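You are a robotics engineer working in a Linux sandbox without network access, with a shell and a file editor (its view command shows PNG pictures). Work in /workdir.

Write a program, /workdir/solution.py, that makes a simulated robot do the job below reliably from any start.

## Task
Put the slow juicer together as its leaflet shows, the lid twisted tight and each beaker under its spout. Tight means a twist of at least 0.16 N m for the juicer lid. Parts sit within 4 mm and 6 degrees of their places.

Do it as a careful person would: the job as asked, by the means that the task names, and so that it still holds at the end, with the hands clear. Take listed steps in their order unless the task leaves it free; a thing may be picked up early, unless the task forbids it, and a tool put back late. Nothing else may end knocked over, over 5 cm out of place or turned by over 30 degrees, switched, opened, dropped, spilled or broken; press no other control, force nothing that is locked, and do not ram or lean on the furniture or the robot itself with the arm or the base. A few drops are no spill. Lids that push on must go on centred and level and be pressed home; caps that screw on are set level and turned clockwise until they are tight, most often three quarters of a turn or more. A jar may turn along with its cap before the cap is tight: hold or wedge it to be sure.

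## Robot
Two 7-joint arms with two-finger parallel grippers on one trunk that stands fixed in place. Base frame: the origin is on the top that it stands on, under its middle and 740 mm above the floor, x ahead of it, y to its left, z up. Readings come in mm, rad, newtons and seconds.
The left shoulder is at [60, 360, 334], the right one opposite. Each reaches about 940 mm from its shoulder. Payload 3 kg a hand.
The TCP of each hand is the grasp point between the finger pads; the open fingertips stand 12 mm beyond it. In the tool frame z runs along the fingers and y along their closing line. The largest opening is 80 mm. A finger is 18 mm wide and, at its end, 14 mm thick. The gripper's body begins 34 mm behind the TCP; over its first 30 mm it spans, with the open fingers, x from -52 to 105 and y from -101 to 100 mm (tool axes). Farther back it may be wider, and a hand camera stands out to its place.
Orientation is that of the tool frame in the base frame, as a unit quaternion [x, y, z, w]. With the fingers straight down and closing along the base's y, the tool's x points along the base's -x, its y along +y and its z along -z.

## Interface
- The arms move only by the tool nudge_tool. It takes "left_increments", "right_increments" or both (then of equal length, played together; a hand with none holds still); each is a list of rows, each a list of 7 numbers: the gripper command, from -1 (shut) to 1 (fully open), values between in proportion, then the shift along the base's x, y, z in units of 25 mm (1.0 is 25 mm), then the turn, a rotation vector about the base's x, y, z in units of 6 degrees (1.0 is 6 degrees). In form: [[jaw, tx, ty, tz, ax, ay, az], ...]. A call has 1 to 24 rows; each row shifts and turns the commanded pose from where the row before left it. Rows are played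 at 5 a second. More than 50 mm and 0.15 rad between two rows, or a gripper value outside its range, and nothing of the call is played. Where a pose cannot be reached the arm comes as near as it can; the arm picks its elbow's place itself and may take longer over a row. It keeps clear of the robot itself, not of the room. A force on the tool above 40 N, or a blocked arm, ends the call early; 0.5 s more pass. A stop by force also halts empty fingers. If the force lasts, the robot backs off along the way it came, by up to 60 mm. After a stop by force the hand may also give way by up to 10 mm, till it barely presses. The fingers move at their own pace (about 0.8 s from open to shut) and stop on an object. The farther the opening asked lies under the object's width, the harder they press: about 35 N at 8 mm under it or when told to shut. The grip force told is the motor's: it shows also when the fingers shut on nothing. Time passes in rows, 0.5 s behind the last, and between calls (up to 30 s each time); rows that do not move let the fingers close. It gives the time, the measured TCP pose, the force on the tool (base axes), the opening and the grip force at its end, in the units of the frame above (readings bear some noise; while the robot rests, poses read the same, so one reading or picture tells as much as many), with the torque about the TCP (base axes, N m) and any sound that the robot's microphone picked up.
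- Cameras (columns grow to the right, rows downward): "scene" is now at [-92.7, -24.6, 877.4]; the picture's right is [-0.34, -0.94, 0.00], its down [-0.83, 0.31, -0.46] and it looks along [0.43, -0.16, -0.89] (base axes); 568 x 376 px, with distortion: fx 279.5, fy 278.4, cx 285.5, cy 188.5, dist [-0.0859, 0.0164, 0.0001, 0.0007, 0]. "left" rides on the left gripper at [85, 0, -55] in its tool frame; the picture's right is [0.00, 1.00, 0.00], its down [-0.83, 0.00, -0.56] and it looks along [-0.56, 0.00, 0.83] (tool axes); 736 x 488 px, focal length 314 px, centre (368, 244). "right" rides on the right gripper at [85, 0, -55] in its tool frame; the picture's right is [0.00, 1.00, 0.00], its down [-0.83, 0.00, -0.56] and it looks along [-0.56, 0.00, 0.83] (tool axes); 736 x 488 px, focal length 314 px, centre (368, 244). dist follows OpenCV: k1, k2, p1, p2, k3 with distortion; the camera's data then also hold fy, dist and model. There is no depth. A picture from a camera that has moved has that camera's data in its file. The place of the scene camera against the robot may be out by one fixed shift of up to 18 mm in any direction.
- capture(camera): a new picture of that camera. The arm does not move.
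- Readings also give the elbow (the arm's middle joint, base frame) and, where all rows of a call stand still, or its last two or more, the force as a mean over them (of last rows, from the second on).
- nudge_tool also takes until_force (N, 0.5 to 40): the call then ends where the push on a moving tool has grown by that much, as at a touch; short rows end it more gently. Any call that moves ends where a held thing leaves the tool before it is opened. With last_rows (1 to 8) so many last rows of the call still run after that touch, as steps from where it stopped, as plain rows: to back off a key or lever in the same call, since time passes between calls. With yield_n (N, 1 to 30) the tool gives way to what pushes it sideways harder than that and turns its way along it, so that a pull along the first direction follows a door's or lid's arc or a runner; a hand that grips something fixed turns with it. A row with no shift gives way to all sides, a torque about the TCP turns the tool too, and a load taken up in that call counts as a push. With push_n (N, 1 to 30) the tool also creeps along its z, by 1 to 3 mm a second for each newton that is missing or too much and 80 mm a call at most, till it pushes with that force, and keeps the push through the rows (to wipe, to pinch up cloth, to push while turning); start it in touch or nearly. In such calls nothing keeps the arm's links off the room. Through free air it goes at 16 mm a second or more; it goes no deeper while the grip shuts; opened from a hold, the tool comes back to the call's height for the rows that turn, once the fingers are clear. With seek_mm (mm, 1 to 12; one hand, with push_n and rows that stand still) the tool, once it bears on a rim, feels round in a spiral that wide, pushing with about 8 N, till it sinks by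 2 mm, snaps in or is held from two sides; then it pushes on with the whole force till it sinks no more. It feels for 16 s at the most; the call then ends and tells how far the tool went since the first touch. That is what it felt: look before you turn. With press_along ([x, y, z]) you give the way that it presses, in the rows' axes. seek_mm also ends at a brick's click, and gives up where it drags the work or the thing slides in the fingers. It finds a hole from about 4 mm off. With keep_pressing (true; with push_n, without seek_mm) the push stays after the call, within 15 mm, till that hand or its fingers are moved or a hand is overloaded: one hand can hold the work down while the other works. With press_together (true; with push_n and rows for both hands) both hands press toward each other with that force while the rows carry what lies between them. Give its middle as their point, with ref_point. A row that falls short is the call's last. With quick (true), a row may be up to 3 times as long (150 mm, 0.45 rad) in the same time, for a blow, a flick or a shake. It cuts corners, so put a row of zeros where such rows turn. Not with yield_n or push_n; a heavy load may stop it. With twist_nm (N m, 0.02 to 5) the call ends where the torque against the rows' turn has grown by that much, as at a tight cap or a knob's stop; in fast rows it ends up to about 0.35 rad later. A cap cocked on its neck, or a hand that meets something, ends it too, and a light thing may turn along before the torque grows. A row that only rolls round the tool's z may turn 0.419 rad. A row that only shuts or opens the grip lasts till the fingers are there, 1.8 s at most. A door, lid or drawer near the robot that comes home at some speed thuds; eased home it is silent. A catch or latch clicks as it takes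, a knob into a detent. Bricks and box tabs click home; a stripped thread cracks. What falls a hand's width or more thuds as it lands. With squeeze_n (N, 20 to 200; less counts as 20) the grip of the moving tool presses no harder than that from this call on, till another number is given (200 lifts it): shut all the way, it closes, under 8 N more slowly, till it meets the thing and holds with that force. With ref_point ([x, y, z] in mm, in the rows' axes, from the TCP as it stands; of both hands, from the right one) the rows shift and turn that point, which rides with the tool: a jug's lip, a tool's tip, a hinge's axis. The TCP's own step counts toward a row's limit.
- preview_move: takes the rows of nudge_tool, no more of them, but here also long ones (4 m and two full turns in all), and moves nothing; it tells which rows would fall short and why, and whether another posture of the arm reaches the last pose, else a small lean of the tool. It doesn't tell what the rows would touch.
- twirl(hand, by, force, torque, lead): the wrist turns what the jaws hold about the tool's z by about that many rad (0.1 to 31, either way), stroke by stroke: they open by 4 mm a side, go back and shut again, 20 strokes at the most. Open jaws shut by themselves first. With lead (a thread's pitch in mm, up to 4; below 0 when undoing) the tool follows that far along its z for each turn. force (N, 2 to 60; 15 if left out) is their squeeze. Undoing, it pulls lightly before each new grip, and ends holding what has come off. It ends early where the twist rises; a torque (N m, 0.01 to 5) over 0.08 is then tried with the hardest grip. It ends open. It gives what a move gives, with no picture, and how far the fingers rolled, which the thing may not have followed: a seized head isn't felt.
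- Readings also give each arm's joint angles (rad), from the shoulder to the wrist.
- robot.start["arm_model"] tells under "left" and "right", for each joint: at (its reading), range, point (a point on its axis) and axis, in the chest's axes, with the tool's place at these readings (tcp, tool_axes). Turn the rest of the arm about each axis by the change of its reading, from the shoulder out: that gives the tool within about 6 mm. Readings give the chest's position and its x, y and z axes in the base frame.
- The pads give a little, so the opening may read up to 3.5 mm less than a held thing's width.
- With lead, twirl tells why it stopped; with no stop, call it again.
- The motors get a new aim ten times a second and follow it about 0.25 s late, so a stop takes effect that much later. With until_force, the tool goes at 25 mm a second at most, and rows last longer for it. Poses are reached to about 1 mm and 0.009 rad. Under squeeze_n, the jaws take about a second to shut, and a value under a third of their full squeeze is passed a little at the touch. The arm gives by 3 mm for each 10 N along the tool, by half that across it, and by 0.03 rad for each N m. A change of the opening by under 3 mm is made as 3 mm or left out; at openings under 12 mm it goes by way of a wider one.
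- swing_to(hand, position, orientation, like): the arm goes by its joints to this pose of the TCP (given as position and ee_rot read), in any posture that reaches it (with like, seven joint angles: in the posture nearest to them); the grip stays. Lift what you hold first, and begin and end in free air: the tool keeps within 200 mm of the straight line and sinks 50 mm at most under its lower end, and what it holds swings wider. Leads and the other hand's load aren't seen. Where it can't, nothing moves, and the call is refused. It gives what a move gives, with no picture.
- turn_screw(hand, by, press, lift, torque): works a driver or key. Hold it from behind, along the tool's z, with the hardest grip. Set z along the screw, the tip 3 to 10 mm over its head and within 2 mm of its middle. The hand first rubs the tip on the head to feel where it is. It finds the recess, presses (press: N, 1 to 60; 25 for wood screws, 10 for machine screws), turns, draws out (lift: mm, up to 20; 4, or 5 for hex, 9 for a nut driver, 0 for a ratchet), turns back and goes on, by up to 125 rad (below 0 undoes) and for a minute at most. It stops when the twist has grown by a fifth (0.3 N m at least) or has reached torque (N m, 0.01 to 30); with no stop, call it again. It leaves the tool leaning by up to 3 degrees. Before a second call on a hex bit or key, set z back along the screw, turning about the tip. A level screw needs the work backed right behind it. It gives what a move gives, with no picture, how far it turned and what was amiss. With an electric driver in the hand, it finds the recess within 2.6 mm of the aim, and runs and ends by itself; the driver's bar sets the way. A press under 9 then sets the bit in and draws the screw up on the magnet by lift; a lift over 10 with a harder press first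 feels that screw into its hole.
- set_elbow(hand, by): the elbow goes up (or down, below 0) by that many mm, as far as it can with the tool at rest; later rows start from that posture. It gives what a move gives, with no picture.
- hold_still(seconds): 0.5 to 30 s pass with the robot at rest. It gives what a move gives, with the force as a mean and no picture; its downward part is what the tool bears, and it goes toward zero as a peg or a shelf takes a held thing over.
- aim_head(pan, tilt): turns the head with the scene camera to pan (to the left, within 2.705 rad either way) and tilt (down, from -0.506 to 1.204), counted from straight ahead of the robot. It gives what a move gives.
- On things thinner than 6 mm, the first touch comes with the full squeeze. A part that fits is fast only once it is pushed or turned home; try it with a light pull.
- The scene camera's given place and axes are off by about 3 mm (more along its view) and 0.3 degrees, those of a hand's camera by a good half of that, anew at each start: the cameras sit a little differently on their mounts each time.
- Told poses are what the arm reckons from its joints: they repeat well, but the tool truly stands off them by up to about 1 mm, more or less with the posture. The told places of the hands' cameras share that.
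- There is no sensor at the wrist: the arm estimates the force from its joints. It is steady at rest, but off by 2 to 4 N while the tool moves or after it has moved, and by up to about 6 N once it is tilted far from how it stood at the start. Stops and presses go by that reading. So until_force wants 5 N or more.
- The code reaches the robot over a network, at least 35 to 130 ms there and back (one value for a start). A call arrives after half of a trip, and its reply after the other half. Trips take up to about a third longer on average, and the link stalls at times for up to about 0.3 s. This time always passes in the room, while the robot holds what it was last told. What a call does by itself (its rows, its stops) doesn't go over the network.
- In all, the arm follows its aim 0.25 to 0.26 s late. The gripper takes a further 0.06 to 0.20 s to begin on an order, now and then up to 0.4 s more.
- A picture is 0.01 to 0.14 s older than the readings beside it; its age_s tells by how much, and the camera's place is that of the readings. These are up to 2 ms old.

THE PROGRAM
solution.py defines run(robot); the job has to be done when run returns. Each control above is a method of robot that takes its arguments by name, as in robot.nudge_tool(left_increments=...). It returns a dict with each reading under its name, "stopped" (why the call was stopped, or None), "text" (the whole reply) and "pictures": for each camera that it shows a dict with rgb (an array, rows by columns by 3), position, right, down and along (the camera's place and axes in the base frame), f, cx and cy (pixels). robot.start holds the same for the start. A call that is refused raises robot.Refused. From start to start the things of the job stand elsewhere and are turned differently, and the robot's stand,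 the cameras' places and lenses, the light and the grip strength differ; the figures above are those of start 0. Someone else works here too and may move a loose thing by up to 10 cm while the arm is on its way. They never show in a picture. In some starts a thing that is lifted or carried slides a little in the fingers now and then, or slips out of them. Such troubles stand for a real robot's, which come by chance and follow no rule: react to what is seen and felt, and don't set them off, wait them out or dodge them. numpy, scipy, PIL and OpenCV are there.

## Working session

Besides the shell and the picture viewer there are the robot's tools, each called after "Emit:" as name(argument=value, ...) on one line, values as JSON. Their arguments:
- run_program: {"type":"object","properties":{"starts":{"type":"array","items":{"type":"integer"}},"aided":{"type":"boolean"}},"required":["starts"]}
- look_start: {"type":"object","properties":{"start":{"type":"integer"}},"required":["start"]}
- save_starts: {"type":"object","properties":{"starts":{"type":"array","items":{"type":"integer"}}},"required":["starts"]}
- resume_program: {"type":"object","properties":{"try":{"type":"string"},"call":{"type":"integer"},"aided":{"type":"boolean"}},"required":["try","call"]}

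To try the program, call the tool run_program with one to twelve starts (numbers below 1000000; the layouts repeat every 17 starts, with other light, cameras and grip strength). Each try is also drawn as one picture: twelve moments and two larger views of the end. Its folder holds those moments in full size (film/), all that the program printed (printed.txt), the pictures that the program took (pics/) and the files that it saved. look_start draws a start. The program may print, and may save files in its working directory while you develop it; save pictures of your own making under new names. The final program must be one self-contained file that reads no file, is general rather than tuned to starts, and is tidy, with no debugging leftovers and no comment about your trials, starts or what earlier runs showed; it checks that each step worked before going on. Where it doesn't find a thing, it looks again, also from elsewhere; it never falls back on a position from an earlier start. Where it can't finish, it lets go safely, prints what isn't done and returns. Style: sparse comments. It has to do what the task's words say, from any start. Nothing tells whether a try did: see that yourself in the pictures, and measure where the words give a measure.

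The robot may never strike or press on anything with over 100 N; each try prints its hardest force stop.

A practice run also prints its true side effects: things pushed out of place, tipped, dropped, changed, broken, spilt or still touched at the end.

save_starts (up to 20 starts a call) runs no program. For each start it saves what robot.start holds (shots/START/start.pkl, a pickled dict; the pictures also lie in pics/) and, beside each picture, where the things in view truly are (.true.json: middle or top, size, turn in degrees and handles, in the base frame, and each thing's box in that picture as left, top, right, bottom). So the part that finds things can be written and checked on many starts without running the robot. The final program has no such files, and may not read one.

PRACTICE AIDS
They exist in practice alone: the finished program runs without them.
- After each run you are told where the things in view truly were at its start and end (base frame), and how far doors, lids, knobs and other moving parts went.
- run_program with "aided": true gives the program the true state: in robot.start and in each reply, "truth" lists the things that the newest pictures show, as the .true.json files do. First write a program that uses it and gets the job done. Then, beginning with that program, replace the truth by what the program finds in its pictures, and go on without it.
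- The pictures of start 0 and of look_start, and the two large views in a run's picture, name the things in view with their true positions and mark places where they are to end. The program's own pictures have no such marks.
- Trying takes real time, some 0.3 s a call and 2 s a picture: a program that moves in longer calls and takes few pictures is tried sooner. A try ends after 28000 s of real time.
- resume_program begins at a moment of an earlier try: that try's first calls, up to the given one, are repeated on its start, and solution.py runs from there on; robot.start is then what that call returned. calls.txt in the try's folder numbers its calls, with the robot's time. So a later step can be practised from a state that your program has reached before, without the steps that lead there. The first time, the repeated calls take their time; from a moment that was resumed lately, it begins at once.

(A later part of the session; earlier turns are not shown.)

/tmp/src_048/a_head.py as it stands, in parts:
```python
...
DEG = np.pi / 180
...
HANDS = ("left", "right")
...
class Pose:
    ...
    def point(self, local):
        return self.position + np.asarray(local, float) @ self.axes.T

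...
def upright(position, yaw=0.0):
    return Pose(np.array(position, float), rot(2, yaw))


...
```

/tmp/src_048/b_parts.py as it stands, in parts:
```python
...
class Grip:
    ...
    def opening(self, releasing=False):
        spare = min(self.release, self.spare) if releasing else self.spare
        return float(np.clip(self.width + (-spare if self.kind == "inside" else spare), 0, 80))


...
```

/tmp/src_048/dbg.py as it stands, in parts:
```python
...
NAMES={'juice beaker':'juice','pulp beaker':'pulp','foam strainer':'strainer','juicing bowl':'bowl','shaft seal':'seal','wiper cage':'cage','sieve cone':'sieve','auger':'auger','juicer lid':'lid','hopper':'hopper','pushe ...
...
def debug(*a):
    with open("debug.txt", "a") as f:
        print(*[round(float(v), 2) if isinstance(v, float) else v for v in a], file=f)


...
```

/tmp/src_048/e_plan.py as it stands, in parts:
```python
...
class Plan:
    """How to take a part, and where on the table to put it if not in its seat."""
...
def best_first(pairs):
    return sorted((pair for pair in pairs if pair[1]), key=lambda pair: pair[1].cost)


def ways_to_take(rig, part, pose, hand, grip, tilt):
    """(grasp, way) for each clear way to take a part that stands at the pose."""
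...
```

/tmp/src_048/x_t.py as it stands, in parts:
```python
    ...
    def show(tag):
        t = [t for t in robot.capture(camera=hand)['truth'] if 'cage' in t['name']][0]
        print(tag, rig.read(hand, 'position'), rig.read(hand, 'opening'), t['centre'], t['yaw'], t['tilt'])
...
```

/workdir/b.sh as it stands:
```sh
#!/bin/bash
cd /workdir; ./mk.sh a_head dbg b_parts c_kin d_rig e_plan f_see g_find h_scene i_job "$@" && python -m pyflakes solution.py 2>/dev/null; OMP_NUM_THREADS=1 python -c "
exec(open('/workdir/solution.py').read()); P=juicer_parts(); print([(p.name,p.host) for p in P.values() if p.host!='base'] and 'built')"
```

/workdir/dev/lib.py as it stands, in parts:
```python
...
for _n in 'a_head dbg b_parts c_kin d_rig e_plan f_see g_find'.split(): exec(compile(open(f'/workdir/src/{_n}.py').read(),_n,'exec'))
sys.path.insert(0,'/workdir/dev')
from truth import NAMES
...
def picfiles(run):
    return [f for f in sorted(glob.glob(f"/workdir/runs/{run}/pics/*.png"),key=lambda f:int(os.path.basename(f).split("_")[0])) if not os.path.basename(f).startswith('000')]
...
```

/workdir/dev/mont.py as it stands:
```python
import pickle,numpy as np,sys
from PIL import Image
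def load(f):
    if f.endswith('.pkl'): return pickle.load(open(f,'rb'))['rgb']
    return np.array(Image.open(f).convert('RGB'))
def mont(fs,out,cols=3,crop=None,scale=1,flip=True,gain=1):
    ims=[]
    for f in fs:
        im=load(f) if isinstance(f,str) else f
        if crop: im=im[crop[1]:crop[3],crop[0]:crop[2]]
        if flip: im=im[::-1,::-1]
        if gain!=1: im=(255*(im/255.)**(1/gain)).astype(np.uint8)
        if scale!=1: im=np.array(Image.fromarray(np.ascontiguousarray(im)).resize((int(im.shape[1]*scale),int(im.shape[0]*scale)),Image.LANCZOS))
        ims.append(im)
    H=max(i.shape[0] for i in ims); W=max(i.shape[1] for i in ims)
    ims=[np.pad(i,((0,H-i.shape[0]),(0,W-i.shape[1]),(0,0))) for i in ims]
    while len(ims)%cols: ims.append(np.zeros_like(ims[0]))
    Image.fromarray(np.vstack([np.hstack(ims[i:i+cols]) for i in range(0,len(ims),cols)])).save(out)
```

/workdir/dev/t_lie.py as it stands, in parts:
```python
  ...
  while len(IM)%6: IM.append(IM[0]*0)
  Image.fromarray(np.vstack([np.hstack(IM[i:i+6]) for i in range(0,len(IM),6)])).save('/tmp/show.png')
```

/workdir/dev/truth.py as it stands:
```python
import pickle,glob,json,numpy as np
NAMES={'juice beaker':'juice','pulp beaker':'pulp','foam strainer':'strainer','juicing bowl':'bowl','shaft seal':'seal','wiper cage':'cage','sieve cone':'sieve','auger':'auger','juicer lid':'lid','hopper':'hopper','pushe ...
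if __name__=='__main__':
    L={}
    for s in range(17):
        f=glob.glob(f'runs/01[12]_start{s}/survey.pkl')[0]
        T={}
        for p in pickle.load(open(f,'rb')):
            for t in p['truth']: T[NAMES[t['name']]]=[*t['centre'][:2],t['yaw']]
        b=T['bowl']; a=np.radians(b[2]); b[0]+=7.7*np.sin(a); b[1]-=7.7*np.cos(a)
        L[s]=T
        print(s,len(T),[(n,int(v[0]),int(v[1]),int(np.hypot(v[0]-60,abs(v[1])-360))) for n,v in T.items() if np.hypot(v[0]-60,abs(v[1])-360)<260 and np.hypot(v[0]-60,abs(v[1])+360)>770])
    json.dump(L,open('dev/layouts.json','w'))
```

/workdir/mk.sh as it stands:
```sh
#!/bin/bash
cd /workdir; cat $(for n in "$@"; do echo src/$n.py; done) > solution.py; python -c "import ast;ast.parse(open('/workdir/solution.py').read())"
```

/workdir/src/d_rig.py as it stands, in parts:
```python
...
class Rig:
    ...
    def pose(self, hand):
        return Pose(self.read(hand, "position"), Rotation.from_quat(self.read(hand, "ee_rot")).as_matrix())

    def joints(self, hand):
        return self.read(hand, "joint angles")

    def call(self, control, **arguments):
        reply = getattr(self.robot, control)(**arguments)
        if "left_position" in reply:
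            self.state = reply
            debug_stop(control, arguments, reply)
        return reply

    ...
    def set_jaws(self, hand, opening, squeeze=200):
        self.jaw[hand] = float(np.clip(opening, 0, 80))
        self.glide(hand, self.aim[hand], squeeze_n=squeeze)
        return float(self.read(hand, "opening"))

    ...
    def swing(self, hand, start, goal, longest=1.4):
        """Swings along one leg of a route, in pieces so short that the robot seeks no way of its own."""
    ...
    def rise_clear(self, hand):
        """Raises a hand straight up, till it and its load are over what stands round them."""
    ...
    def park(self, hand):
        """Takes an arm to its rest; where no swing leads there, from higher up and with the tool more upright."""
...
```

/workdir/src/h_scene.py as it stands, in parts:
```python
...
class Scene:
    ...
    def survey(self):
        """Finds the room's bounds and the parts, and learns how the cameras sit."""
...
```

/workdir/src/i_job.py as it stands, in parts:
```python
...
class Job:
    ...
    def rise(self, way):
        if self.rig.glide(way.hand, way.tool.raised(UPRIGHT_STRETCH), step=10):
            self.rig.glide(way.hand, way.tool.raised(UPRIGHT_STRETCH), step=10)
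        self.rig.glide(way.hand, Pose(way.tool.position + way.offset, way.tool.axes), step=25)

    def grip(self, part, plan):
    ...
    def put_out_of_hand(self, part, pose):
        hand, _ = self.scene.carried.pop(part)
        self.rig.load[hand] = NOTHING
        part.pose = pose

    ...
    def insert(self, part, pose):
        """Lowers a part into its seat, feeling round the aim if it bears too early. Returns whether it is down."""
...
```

Emit:
run_program(starts=[0,1,3,5,7,9,12,15], aided=true)

```text
start 0: the program ran to its end; ended at 375 s after 228 calls; force stops 0; side effects: none; picture: runs/053_start0/film.png
truly, at the start (base frame, mm): juicer base middle [359.0, -185.0, 67.0], turned -90.0 degrees; juice beaker middle [476.0, 270.0, 38.0], turned -67.0 degrees; foam strainer middle [169.0, 264.0, 12.0], turned -3.0 degrees; pulp beaker middle [323.0, 280.0, 40.0], turned 107.0 degrees; shaft seal middle [107.0, -72.0, 5.0], turned 42.0 degrees; wiper cage middle [210.0, 137.0, 29.0], turned -166.0 degrees; sieve cone middle [165.0, -249.0, 35.0], turned -173.0 degrees; juicing bowl middle [383.0, 113.0, 25.0], turned -85.0 degrees; hopper middle [607.0, -465.0, 18.0], turned 50.0 degrees; juicer lid middle [437.0, -428.0, 46.0], turned 122.0 degrees; juicer leaflet middle [636.0, 85.0, 133.0], turned -90.0 degrees
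truly, at the end (base frame, mm):

start 1: the program ran to its end; ended at 369 s after 231 calls; force stops 0; side effects: none; picture: runs/053_start1/film.png
truly, at the start (base frame, mm): juicer base middle [336.0, 35.0, 67.0], turned -177.0 degrees; juice beaker middle [460.0, 499.0, 38.0], turned -50.0 degrees; foam strainer middle [264.0, 245.0, 12.0], turned 75.0 degrees; pulp beaker middle [215.0, 583.0, 40.0], turned -58.0 degrees; shaft seal middle [123.0, 174.0, 5.0], turned -101.0 degrees; pusher middle [385.0, -345.0, 41.0], turned -126.0 degrees; sieve cone middle [256.0, -202.0, 35.0], turned 150.0 degrees; auger middle [292.0, -328.0, 37.0], turned 6.0 degrees; juicing bowl middle [405.0, 254.0, 25.0], turned -85.0 degrees; hopper middle [526.0, -326.0, 18.0], turned -26.0 degrees; juicer lid middle [502.0, -180.0, 46.0], turned -92.0 degrees; juicer leaflet middle [625.0, 322.0, 133.0], turned -88.0 degrees
truly, at the end (base frame, mm): juicer base middle [336.0, 35.0, 67.0], turned -177.0 degrees; juice beaker middle [464.0, 497.0, 29.0], turned -29.0 degrees; foam strainer middle [260.0, 213.0, 12.0], turned 74.0 degrees; pulp beaker middle [300.0, 320.0, 40.0], turned -83.0 degrees; shaft seal middle [208.0, 146.0, 5.0], turned -103.0 degrees; wiper cage middle [201.0, 439.0, 29.0], turned -106.0 degrees; pusher middle [338.0, -290.0, 23.0], turned -165.0 degrees; sieve cone middle [296.0, -77.0, 39.0], turned 73.0 degrees; auger middle [392.0, -58.0, 27.0], turned -64.0 degrees; juicing bowl middle [402.0, 243.0, 25.0], turned -86.0 degrees; hopper middle [460.0, -196.0, 18.0], turned -21.0 degrees; juicer lid middle [406.0, -49.0, 128.0], turned -84.0 degrees

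start 3: the program ran to its end; ended at 310 s after 199 calls; force stops 0; side effects: jc sieve was dropped, not set down; jc bowl was dropped, not set down; jc lid was dropped, not set down; picture: runs/053_start3/film.png
truly, at the start (base frame, mm): juicer base middle [220.0, -98.0, 67.0], turned 175.0 degrees; juice beaker middle [133.0, 184.0, 38.0], turned -74.0 degrees; foam strainer middle [221.0, 432.0, 12.0], turned 141.0 degrees; pulp beaker middle [352.0, 330.0, 40.0], turned 91.0 degrees; shaft seal middle [182.0, 73.0, 5.0], turned 82.0 degrees; wiper cage middle [287.0, 230.0, 29.0], turned -90.0 degrees; pusher middle [384.0, -299.0, 41.0], turned -43.0 degrees; sieve cone middle [491.0, -486.0, 35.0], turned 59.0 degrees; auger middle [195.0, -393.0, 37.0], turned -59.0 degrees; juicing bowl middle [437.0, 167.0, 25.0], turned -87.0 degrees; hopper middle [314.0, -484.0, 18.0], turned 147.0 degrees; juicer lid middle [566.0, -187.0, 46.0], turned -130.0 degrees; juicer leaflet middle [629.0, 173.0, 133.0], turned -91.0 degrees
truly, at the end (base frame, mm): juicer base middle [220.0, -98.0, 67.0], turned 175.0 degrees; juice beaker middle [64.0, 74.0, 28.0], turned 14.0 degrees; foam strainer middle [221.0, 432.0, 12.0], turned 141.0 degrees; pulp beaker middle [373.0, -18.0, 28.0], turned 127.0 degrees; shaft seal middle [182.0, 73.0, 5.0], turned 83.0 degrees; wiper cage middle [122.0, 78.0, 55.0], turned -53.0 degrees; pusher middle [251.0, -136.0, 141.0], turned -40.0 degrees; sieve cone middle [320.0, -382.0, 39.0], turned -175.0 degrees; auger middle [195.0, -393.0, 37.0], turned -59.0 degrees; juicing bowl middle [527.0, 47.0, 64.0], turned -66.0 degrees; hopper middle [253.0, -558.0, 18.0], turned 145.0 degrees; juicer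 lid middle [498.0, -168.0, 46.0], turned -130.0 degrees

start 5: the program ran to its end; ended at 399 s after 251 calls; force stops 0; side effects: jc seal on the floor; jc auger was dropped, not set down; jc sieve was dropped, not set down; jc lid was dropped, not set down; jc bowl was dropped, not set down; picture: runs/053_start5/film.png
truly, at the start (base frame, mm): juicer base middle [209.0, 66.0, 67.0], turned 92.0 degrees; juice beaker middle [445.0, 549.0, 38.0], turned 173.0 degrees; foam strainer middle [443.0, 188.0, 12.0], turned 83.0 degrees; pulp beaker middle [256.0, 574.0, 40.0], turned 10.0 degrees; shaft seal middle [527.0, -16.0, 5.0], turned 169.0 degrees; wiper cage middle [220.0, 322.0, 29.0], turned -96.0 degrees; pusher middle [518.0, -246.0, 41.0], turned -9.0 degrees; sieve cone middle [334.0, -194.0, 35.0], turned -108.0 degrees; auger middle [625.0, 29.0, 37.0], turned 108.0 degrees; juicing bowl middle [432.0, 367.0, 25.0], turned -86.0 degrees; hopper middle [356.0, -384.0, 18.0], turned -98.0 degrees; juicer lid middle [402.0, 54.0, 46.0], turned -170.0 degrees; juicer leaflet middle [624.0, 312.0, 133.0], turned -90.0 degrees
truly, at the end (base frame, mm): juicer base middle [209.0, 66.0, 67.0], turned 92.0 degrees; juice beaker middle [415.0, 499.0, 38.0], turned 173.0 degrees; foam strainer middle [378.0, 193.0, 12.0], turned 74.0 degrees; pulp beaker middle [242.0, 569.0, 29.0], turned 4.0 degrees; wiper cage middle [198.0, 213.0, 35.0], turned -75.0 degrees; pusher middle [463.0, -272.0, 23.0], turned -31.0 degrees; sieve cone middle [233.0, -85.0, 41.0], turned -100.0 degrees; auger middle [604.0, 24.0, 37.0], turned 107.0 degrees; juicing bowl middle [299.0, 109.0, 60.0], turned -70.0 degrees; hopper middle [287.0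, -308.0, 18.0], turned -129.0 degrees; juicer lid middle [626.0, -166.0, 46.0], turned 166.0 degrees

start 7: the program ran to its end; ended at 342 s after 214 calls; force stops 0; side effects: jc cage on the floor; jc lid was dropped, not set down; jc bowl was dropped, not set down; jc auger was dropped, not set down; picture: runs/053_start7/film.png
truly, at the start (base frame, mm): juicer base middle [351.0, -156.0, 67.0], turned -92.0 degrees; juice beaker middle [465.0, 317.0, 38.0], turned 160.0 degrees; foam strainer middle [212.0, 38.0, 12.0], turned 175.0 degrees; pulp beaker middle [312.0, 317.0, 40.0], turned 153.0 degrees; shaft seal middle [208.0, -79.0, 5.0], turned 8.0 degrees; wiper cage middle [135.0, 160.0, 29.0], turned -1.0 degrees; pusher middle [145.0, -255.0, 41.0], turned -129.0 degrees; auger middle [365.0, -459.0, 37.0], turned -130.0 degrees; juicing bowl middle [416.0, 129.0, 25.0], turned 3.0 degrees; hopper middle [444.0, -562.0, 18.0], turned -99.0 degrees; juicer lid middle [539.0, -276.0, 46.0], turned 102.0 degrees; juicer leaflet middle [636.0, 85.0, 133.0], turned -90.0 degrees
truly, at the end (base frame, mm): juicer base middle [351.0, -156.0, 67.0], turned -92.0 degrees; juice beaker middle [402.0, -49.0, 47.0], turned 164.0 degrees; foam strainer middle [234.0, -39.0, 12.0], turned 148.0 degrees; pulp beaker middle [223.0, 274.0, 29.0], turned 96.0 degrees; shaft seal middle [284.0, -113.0, 31.0], turned 109.0 degrees; wiper cage middle [703.0, 2028.0, -688.0], turned -111.0 degrees; pusher middle [145.0, -255.0, 41.0], turned -129.0 degrees; auger middle [459.0, -456.0, 26.0], turned -29.0 degrees; juicing bowl middle [400.0, 65.0, 25.0], turned 0.0 degrees; hopper middle [400.0, -425.0, 18.0], turned -70.0 degrees;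 juicer lid middle [503.0, -51.0, 47.0], turned 100.0 degrees

start 9: the program ran to its end; ended at 394 s after 242 calls; force stops 0; side effects: jc sieve was dropped, not set down; jc lid was dropped, not set down; jc auger was dropped, not set down; picture: runs/053_start9/film.png
truly, at the start (base frame, mm): juicer base middle [372.0, 15.0, 67.0], turned -90.0 degrees; juice beaker middle [453.0, 451.0, 38.0], turned -166.0 degrees; foam strainer middle [252.0, 244.0, 12.0], turned -64.0 degrees; pulp beaker middle [298.0, 500.0, 40.0], turned 53.0 degrees; shaft seal middle [191.0, 65.0, 5.0], turned 130.0 degrees; wiper cage middle [285.0, 364.0, 29.0], turned -80.0 degrees; pusher middle [334.0, -416.0, 41.0], turned 32.0 degrees; sieve cone middle [175.0, -60.0, 35.0], turned -168.0 degrees; auger middle [183.0, -276.0, 37.0], turned 20.0 degrees; juicing bowl middle [457.0, 280.0, 25.0], turned -90.0 degrees; hopper middle [277.0, -259.0, 18.0], turned 2.0 degrees; juicer lid middle [600.0, -23.0, 46.0], turned 73.0 degrees; juicer leaflet middle [636.0, 285.0, 133.0], turned -90.0 degrees
truly, at the end (base frame, mm): juicer base middle [372.0, 15.0, 67.0], turned -90.0 degrees; juice beaker middle [514.0, 89.0, 28.0], turned 0.0 degrees; foam strainer middle [252.0, 244.0, 12.0], turned -64.0 degrees; pulp beaker middle [283.0, 373.0, 28.0], turned 89.0 degrees; shaft seal middle [217.0, 65.0, 5.0], turned 76.0 degrees; wiper cage middle [281.0, 367.0, 29.0], turned -87.0 degrees; pusher middle [428.0, -149.0, 24.0], turned 42.0 degrees; sieve cone middle [220.0, 20.0, 38.0], turned -87.0 degrees; auger middle [224.0, -119.0, 26.0], turned 75.0 degrees; juicing bowl middle [526.0, -131.0, 25.0], turned 140.0 degrees; hopper middle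 [329.0, -155.0, 18.0], turned 123.0 degrees; juicer lid middle [509.0, 27.0, 70.0], turned 65.0 degrees; juicer leaflet middle [636.0, 285.0, 133.0], turned -90.0 degrees

start 12: the program ran to its end; ended at 352 s after 223 calls; force stops 0; side effects: jc sieve was dropped, not set down; jc auger was dropped, not set down; jc lid was dropped, not set down; picture: runs/053_start12/film.png
truly, at the start (base frame, mm): juicer base middle [381.0, -190.0, 67.0], turned -97.0 degrees; juice beaker middle [429.0, 297.0, 38.0], turned -62.0 degrees; foam strainer middle [112.0, 210.0, 12.0], turned -1.0 degrees; pulp beaker middle [317.0, 355.0, 40.0], turned -62.0 degrees; shaft seal middle [217.0, -44.0, 5.0], turned 10.0 degrees; wiper cage middle [293.0, 119.0, 29.0], turned -88.0 degrees; pusher middle [256.0, -580.0, 41.0], turned 94.0 degrees; sieve cone middle [164.0, -213.0, 35.0], turned -53.0 degrees; auger middle [275.0, -476.0, 37.0], turned 105.0 degrees; juicing bowl middle [437.0, 113.0, 25.0], turned -92.0 degrees; hopper middle [551.0, -589.0, 18.0], turned 156.0 degrees; juicer lid middle [409.0, -439.0, 46.0], turned 162.0 degrees; juicer leaflet middle [626.0, 76.0, 133.0], turned -88.0 degrees
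truly, at the end (base frame, mm): juicer base middle [381.0, -190.0, 67.0], turned -97.0 degrees; juice beaker middle [270.0, -58.0, 42.0], turned -67.0 degrees; foam strainer middle [245.0, -288.0, 12.0], turned -81.0 degrees; pulp beaker middle [306.0, 4.0, 28.0], turned -168.0 degrees; shaft seal middle [217.0, -44.0, 5.0], turned 10.0 degrees; wiper cage middle [293.0, 119.0, 29.0], turned -88.0 degrees; pusher middle [265.0, -331.0, 23.0], turned 111.0 degrees; sieve cone middle [173.0, -279.0, 38.0], turned -57.0 degrees; auger middle [301.0, -404.0, 37.0], turned 105.0 degrees; juicing bowl middle [438.0, 38.0, 25.0], turned -149.0 degrees; hopper middle [522.0, -425.0, 18.0], turned 26.0 degrees; juicer lid middle [400.0, -335.0, 52.0], turned 175.0 degrees; juicer leaflet middle [626.0, 76.0, 133.0], turned -88.0 degrees

start 15: the program ran to its end; ended at 410 s after 254 calls; force stops 0; side effects: jc sieve was dropped, not set down; jc lid was dropped, not set down; jc bowl was dropped, not set down; jc auger was dropped, not set down; picture: runs/053_start15/film.png
truly, at the start (base frame, mm): juicer base middle [411.0, -170.0, 67.0], turned -100.0 degrees; juice beaker middle [451.0, 267.0, 38.0], turned -1.0 degrees; foam strainer middle [166.0, 102.0, 12.0], turned -179.0 degrees; pulp beaker middle [349.0, 260.0, 40.0], turned 122.0 degrees; shaft seal middle [130.0, -53.0, 5.0], turned -174.0 degrees; wiper cage middle [142.0, 203.0, 29.0], turned 87.0 degrees; pusher middle [394.0, -682.0, 41.0], turned 1.0 degrees; sieve cone middle [290.0, -447.0, 35.0], turned -163.0 degrees; auger middle [139.0, -158.0, 37.0], turned -73.0 degrees; juicing bowl middle [401.0, 99.0, 25.0], turned -92.0 degrees; hopper middle [606.0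, -520.0, 18.0], turned 73.0 degrees; juicer lid middle [466.0, -467.0, 46.0], turned -180.0 degrees; juicer leaflet middle [636.0, 85.0, 133.0], turned -90.0 degrees
truly, at the end (base frame, mm): juicer base middle [411.0, -170.0, 67.0], turned -100.0 degrees; juice beaker middle [500.0, -94.0, 34.0], turned 126.0 degrees; foam strainer middle [230.0, 12.0, 12.0], turned 176.0 degrees; pulp beaker middle [420.0, 256.0, 40.0], turned 125.0 degrees; shaft seal middle [313.0, -155.0, 24.0], turned 173.0 degrees; wiper cage middle [413.0, -163.0, 129.0], turned 88.0 degrees; pusher middle [381.0, -254.0, 30.0], turned 60.0 degrees; sieve cone middle [299.0, -443.0, 35.0], turned -82.0 degrees; auger middle [287.0, -229.0, 26.0], turned -138.0 degrees; juicing bowl middle [433.0, 20.0, 31.0], turned -86.0 degrees; hopper middle [471.0, -268.0, 23.0], turned 69.0 degrees; juicer lid middle [451.0, -391.0, 46.0], turned -180.0 degrees; juicer leaflet middle [636.0, 85.0, 133.0], turned -90.0 degrees
```

```bash
cd /workdir && for n in juice pulp strainer bowl seal cage sieve auger lid hopper pusher; do echo -n "$n: "; grep -h "^DROP $n" runs/053_*/debug.txt | sed -E 's/DROP [a-z]+ ([0-9]+) ([0-9]+) \(\[[^,]*,[^,]*, ([^]]*)\], ([0-9.]+)\)/z\3 t\4/' | tr '\n' '|'; echo; done
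```

```text
juice: z28.0 t88|z29.0 t88|z42.0 t170|z39.0 t83|z28.0 t88|z38.0 t0|z48.0 t8|z28.0 t88|
pulp: z29.0 t88|z40.0 t0|z28.0 t88|z29.0 t88|z29.0 t88|z29.0 t88|z98.0 t0|
strainer: z12.0 t0|z12.0 t180|z12.0 t0|z12.0 t0|z12.0 t0|
bowl: z34.0 t8|z25.0 t0|z25.0 t180|z31.0 t5|z64.0 t46|z60.0 t71|z25.0 t0|z25.0 t180|
seal: DROP seal 0 6 []|z9.0 t9|z-706.0 t90|z31.0 t112|z5.0 t180|
cage: DROP cage 6 8 []|z129.0 t0|z55.0 t141|z35.0 t7|z-652.0 t63|
sieve: DROP sieve 0 5 []|z39.0 t77|z38.0 t76|z35.0 t0|z39.0 t77|z41.0 t13|z39.0 t77|
auger: z27.0 t89|z37.0 t0|z26.0 t83|z37.0 t0|z26.0 t83|z26.0 t84|
lid: DROP lid 0 6 []|z128.0 t32|z52.0 t6|z46.0 t0|z46.0 t0|z46.0 t0|z47.0 t179|z70.0 t29|
hopper: DROP hopper 2 8 []|z18.0 t0|z18.0 t180|z23.0 t12|z18.0 t180|z18.0 t0|z18.0 t0|z18.0 t0|
pusher: DROP pusher 8 11 []|z23.0 t83|z23.0 t83|z30.0 t85|z141.0 t0|z23.0 t83|z24.0 t92|
```

```bash
cd /workdir && cat > src/x_drop.py <<'E'


def run(robot):
    job = Job(robot); rig, scene = job.rig, job.scene
    scene.survey()
    rig.park('left'); rig.park('right')
    for d in (0.05, 0.1, 0.15, 0.2, 0.3, 0.5, 0.8):
        for s in (1, -1):
            t = rig.state['time']; q = rig.joints('right'); rig.swing('right', q, q + s * d * np.eye(7)[0]); debug('SWING', d, rig.state['time'] - t)
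    R = np.random.default_rng(int(rig.state['time'] * 100))
    parts = list(job.parts.values())[1:]
    for part in parts:
      for again in range(3):
        try:
            takes = best_first(p for tilt in (0, 15, -15) for hand in HANDS for p in ways_to_take(rig, part, part.pose, hand, part.grips[0], tilt * DEG)[:1])
            if not takes: break
            grasp, take = takes[0]; hand = take.hand
            job.grip(part, Plan(grasp, take)); job.rise(take)
            start = rig.aim[hand]; d = (job.base.pose.point(part.seat) - start.position) * (1, 1, 0)
            rows = rig.rows(hand, start, Pose(start.position + d, start.axes), 15)
            k = R.integers(0, 3)
            o = grasp.grip.opening(releasing=True) / 40 - 1
            rows = [r if i < k else [o] + r[1:] for i, r in enumerate(rows)]
            rig.call('nudge_tool', **{f'{hand}_increments': rows[:k + 3]})
            rig.aim[hand] = rig.pose(hand); rig.jaw[hand] = grasp.grip.opening(releasing=True)
            rig.call('hold_still', seconds=2.5)
            job.put_out_of_hand(part, None)
            T = [t for c in (hand, 'scene') for t in robot.capture(camera=c)['truth'] if NAMES.get(t['name']) == part.name]
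            debug('DROP', part.name, k, len(rows), T and (T[0]['centre'], T[0]['tilt']))
            if T: part.pose = upright((*T[0]['centre'][:2], 0), T[0]['yaw'] * DEG)
            if not T or T[0]['tilt'] > 3: break
            if part.name == 'bowl': part.pose.position = part.pose.point([0, -7.7, 0])
        except (Trouble, Failure) as e:
            debug('harness', part.name, repr(e))
            if part in scene.carried: rig.set_jaws(scene.carried[part][0], 40); job.put_out_of_hand(part, None)
            for hand in HANDS: rig.rise_clear(hand)
            if not part.pose: break
E
./b.sh x_drop; grep -h harness runs/053_*/debug.txt | cut -c1-100 | sort | uniq -c | sort -rn | head
```

```text
built
      1 harness strainer Trouble('something near it has been moved')
      1 harness seal Trouble('something near it has been moved')
      1 harness seal Trouble('it has been moved')
      1 harness pulp Trouble('it has been moved')
      1 harness cage Trouble('something near it has been moved')
      1 harness cage Trouble('it has been moved')
```

Emit:
run_program(starts=[1,5,9,15], aided=true)

```text
start 1: the program ran to its end; ended at 662 s after 419 calls; force stops 0; side effects: jc sieve was dropped, not set down; jc lid was dropped, not set down; jc auger was dropped, not set down; jc bowl was dropped, not set down; picture: runs/054_start1/film.png
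truly, at the start (base frame, mm): juicer base middle [336.0, 35.0, 67.0], turned -177.0 degrees; juice beaker middle [460.0, 499.0, 38.0], turned -50.0 degrees; foam strainer middle [264.0, 245.0, 12.0], turned 75.0 degrees; pulp beaker middle [215.0, 583.0, 40.0], turned -58.0 degrees; shaft seal middle [123.0, 174.0, 5.0], turned -101.0 degrees; pusher middle [385.0, -345.0, 41.0], turned -126.0 degrees; sieve cone middle [256.0, -202.0, 35.0], turned 150.0 degrees; auger middle [292.0, -328.0, 37.0], turned 6.0 degrees; juicing bowl middle [405.0, 254.0, 25.0], turned -85.0 degrees; hopper middle [526.0, -326.0, 18.0], turned -26.0 degrees; juicer lid middle [502.0, -180.0, 46.0], turned -92.0 degrees; juicer leaflet middle [625.0, 322.0, 133.0], turned -88.0 degrees
truly, at the end (base frame, mm): juicer base middle [336.0, 35.0, 67.0], turned -177.0 degrees; juice beaker middle [382.0, 490.0, 29.0], turned -83.0 degrees; foam strainer middle [320.0, 200.0, 12.0], turned 129.0 degrees; pulp beaker middle [252.0, 514.0, 40.0], turned -59.0 degrees; shaft seal middle [216.0, 117.0, 5.0], turned -106.0 degrees; wiper cage middle [201.0, 439.0, 29.0], turned -106.0 degrees; pusher middle [366.0, -478.0, 23.0], turned -73.0 degrees; sieve cone middle [228.0, -244.0, 39.0], turned -170.0 degrees; auger middle [296.0, -284.0, 37.0], turned 6.0 degrees; juicing bowl middle [421.0, 165.0, 27.0], turned -86.0 degrees; hopper middle [323.0, -195.0, 18.0], turned -96.0 degrees; juicer lid middle [448.0, -109.0, 46.0], turned -92.0 degrees

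start 5: the program ran to its end; ended at 740 s after 468 calls; force stops 0; side effects: jc auger was dropped, not set down; jc bowl was dropped, not set down; jc lid was dropped, not set down; jc sieve was dropped, not set down; picture: runs/054_start5/film.png
truly, at the start (base frame, mm): juicer base middle [209.0, 66.0, 67.0], turned 92.0 degrees; juice beaker middle [445.0, 549.0, 38.0], turned 173.0 degrees; foam strainer middle [443.0, 188.0, 12.0], turned 83.0 degrees; pulp beaker middle [256.0, 574.0, 40.0], turned 10.0 degrees; shaft seal middle [527.0, -16.0, 5.0], turned 169.0 degrees; wiper cage middle [220.0, 322.0, 29.0], turned -96.0 degrees; pusher middle [518.0, -246.0, 41.0], turned -9.0 degrees; sieve cone middle [334.0, -194.0, 35.0], turned -108.0 degrees; auger middle [625.0, 29.0, 37.0], turned 108.0 degrees; juicing bowl middle [432.0, 367.0, 25.0], turned -86.0 degrees; hopper middle [356.0, -384.0, 18.0], turned -98.0 degrees; juicer lid middle [402.0, 54.0, 46.0], turned -170.0 degrees; juicer leaflet middle [624.0, 312.0, 133.0], turned -90.0 degrees
truly, at the end (base frame, mm): juicer base middle [209.0, 66.0, 67.0], turned 92.0 degrees; juice beaker middle [362.0, 562.0, 29.0], turned -125.0 degrees; foam strainer middle [433.0, 144.0, 12.0], turned -103.0 degrees; pulp beaker middle [134.0, 564.0, 29.0], turned 75.0 degrees; shaft seal middle [487.0, -8.0, 5.0], turned 168.0 degrees; wiper cage middle [242.0, 285.0, 29.0], turned -80.0 degrees; pusher middle [452.0, -222.0, 23.0], turned -42.0 degrees; sieve cone middle [165.0, -187.0, 35.0], turned -73.0 degrees; auger middle [581.0, 32.0, 37.0], turned 108.0 degrees; juicing bowl middle [368.0, 316.0, 25.0], turned -80.0 degrees; hopper middle [312.0, -492.0, 18.0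], turned -94.0 degrees; juicer lid middle [348.0, 61.0, 50.0], turned -175.0 degrees

start 9: the program ran to its end; ended at 690 s after 425 calls; force stops 0; side effects: jc auger was dropped, not set down; jc lid was dropped, not set down; jc bowl was dropped, not set down; jc sieve was dropped, not set down; picture: runs/054_start9/film.png
truly, at the start (base frame, mm): juicer base middle [372.0, 15.0, 67.0], turned -90.0 degrees; juice beaker middle [453.0, 451.0, 38.0], turned -166.0 degrees; foam strainer middle [252.0, 244.0, 12.0], turned -64.0 degrees; pulp beaker middle [298.0, 500.0, 40.0], turned 53.0 degrees; shaft seal middle [191.0, 65.0, 5.0], turned 130.0 degrees; wiper cage middle [285.0, 364.0, 29.0], turned -80.0 degrees; pusher middle [334.0, -416.0, 41.0], turned 32.0 degrees; sieve cone middle [175.0, -60.0, 35.0], turned -168.0 degrees; auger middle [183.0, -276.0, 37.0], turned 20.0 degrees; juicing bowl middle [457.0, 280.0, 25.0], turned -90.0 degrees; hopper middle [277.0, -259.0, 18.0], turned 2.0 degrees; juicer lid middle [600.0, -23.0, 46.0], turned 73.0 degrees; juicer leaflet middle [636.0, 285.0, 133.0], turned -90.0 degrees
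truly, at the end (base frame, mm):

start 15: the program ran to its end; ended at 760 s after 485 calls; force stops 0; side effects: jc auger was dropped, not set down; jc sieve was dropped, not set down; jc lid was dropped, not set down; jc bowl was dropped, not set down; picture: runs/054_start15/film.png
truly, at the start (base frame, mm): juicer base middle [411.0, -170.0, 67.0], turned -100.0 degrees; juice beaker middle [451.0, 267.0, 38.0], turned -1.0 degrees; foam strainer middle [166.0, 102.0, 12.0], turned -179.0 degrees; pulp beaker middle [349.0, 260.0, 40.0], turned 122.0 degrees; shaft seal middle [130.0, -53.0, 5.0], turned -174.0 degrees; wiper cage middle [142.0, 203.0, 29.0], turned 87.0 degrees; pusher middle [394.0, -682.0, 41.0], turned 1.0 degrees; sieve cone middle [290.0, -447.0, 35.0], turned -163.0 degrees; auger middle [139.0, -158.0, 37.0], turned -73.0 degrees; juicing bowl middle [401.0, 99.0, 25.0], turned -92.0 degrees; hopper middle [606.0, -520.0, 18.0], turned 73.0 degrees; juicer lid middle [466.0, -467.0, 46.0], turned -180.0 degrees; juicer leaflet middle [636.0, 85.0, 133.0], turned -90.0 degrees
truly, at the end (base frame, mm): juicer base middle [411.0, -170.0, 67.0], turned -100.0 degrees; juice beaker middle [527.0, 416.0, 29.0], turned 26.0 degrees; foam strainer middle [208.0, 62.0, 12.0], turned -157.0 degrees; pulp beaker middle [329.0, 295.0, 29.0], turned -164.0 degrees; shaft seal middle [188.0, -77.0, 5.0], turned -175.0 degrees; wiper cage middle [139.0, 106.0, 29.0], turned 98.0 degrees; pusher middle [405.0, -724.0, 23.0], turned 12.0 degrees; sieve cone middle [249.0, -532.0, 39.0], turned 169.0 degrees; auger middle [191.0, -134.0, 37.0], turned -68.0 degrees; juicing bowl middle [397.0, 24.0, 29.0], turned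 -99.0 degrees; hopper middle [446.0, -575.0, 18.0], turned 66.0 degrees; juicer lid middle [446.0, -396.0, 46.0], turned 179.0 degrees
```

```bash
cd /workdir && grep -h SWING runs/054_start1/debug.txt | tr '\n' ' '; echo; for n in juice pulp strainer bowl seal cage sieve auger lid hopper pusher; do echo -n "$n: "; grep -h "^DROP $n" runs/054_*/debug.txt | sed -E 's/DROP [a-z]+ ([0-9]+) ([0-9]+) \(\[[^,]*,[^,]*, ([^]]*)\], ([0-9.]+)\)/z\3 t\4/; s/\.0//' | tr '\n' '|'; echo; done; grep -h harness runs/054_*/debug.txt | cut -c1-100 | sort | uniq -c | sort -rn | head
```

```text
SWING 0.05 0.9 SWING 0.05 0.9 SWING 0.1 1.0 SWING 0.1 1.0 SWING 0.15 1.1 SWING 0.15 1.1 SWING 0.2 1.1 SWING 0.2 1.1 SWING 0.3 1.3 SWING 0.3 1.4 SWING 0.5 1.6 SWING 0.5 1.6 SWING 0.8 2.1 SWING 0.8 2.2 
juice: z29 t88|z29 t88|z38 t0|z29 t88|z29 t88|
pulp: z40 t0|z40 t0|z40 t0|z29 t88|z40 t0|z29 t88|z29 t88|
strainer: z12 t180|z12 t0|z12 t0|z12 t0|z12 t180|z12 t0|z12 t0|z12 t0|
bowl: z25 t0|z27 t2|z25 t0|z25 t0|z29 t4|z25 t0|z25 t0|z25 t0|z25 t0|z25 t0|z27 t2|
seal: z5 t0|z5 t0|z5 t0|z5 t0|z5 t0|z5 t0|z5 t0|z5 t0|z5 t0|z5 t0|z5 t180|
cage: z29 t0|z29 t0|z29 t0|z29 t0|z29 t0|z29 t0|z29 t0|z29 t0|z29 t0|
sieve: z39 t77|z39 t77|z35 t180|z35 t0|z35 t180|
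auger: z37 t0|z37 t0|z37 t0|z37 t0|z37 t0|z37 t0|z37 t0|z37 t0|z37 t0|z37 t0|DROP auger 0 21 []|
lid: z46 t0|z46 t0|z46 t0|z46 t0|z46 t0|z46 t0|z46 t0|z46 t0|z50 t3|DROP lid 0 16 []|
hopper: z18 t0|z18 t0|z18 t180|z18 t0|z18 t0|z18 t0|z18 t0|z18 t0|z18 t0|DROP hopper 1 20 []|
pusher: z23 t83|z23 t83|z23 t83|DROP pusher 1 29 []|
      1 harness seal Trouble('something near it has been moved')
      1 harness hopper Trouble('it has been moved')
      1 harness bowl Trouble('it has been moved')
```

```bash
cd /workdir && cat > dev/t_dropview.py <<'E'
import sys,re; sys.path.insert(0,'/workdir/dev')
from lib import *
from PIL import Image
ims=[]
for d in sorted(glob.glob('/workdir/runs/05[34]_*')):
    F=picfiles(os.path.basename(d)); S=[i for i,f in enumerate(F) if 'scene' in f]
    D=[l for l in open(d+'/debug.txt') if l.startswith('DROP')]
    for l,i in zip(D,S):
        m=re.match(r'DROP (\w+) \d+ \d+ \(\[(.*)\], (\d+)',l)
        if not m or m[1] not in ('sieve','strainer','hopper','lid','bowl') or int(m[3])<60: continue
        f=F[i-1]; j=json.load(open(f[:-4]+'.json')); j=j.get('camera',j); c=np.array(m[2].split(','),float)-j['position']
        u=np.array([c@j['right'],c@j['down']])/(c@j['along'])*j['f']+(j['cx'],j['cy']); r=70*j['f']/(c@j['along'])
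        if not(0<u[0]<736 and 0<u[1]<488): continue
        im=np.array(Image.open(f).convert('RGB').crop((u[0]-r,u[1]-r,u[0]+r,u[1]+r)).resize((240,240),Image.BICUBIC)); cv2.putText(im,m[1]+' '+m[3],(4,18),0,.6,(255,255,0),2); ims.append(im)
ims=ims[:18]
while len(ims)%6: ims.append(ims[0]*0)
Image.fromarray(np.vstack([np.hstack(ims[i:i+6]) for i in range(0,len(ims),6)])).save('/tmp/show.png')
E
python dev/t_dropview.py
```

```text
(no output)
```

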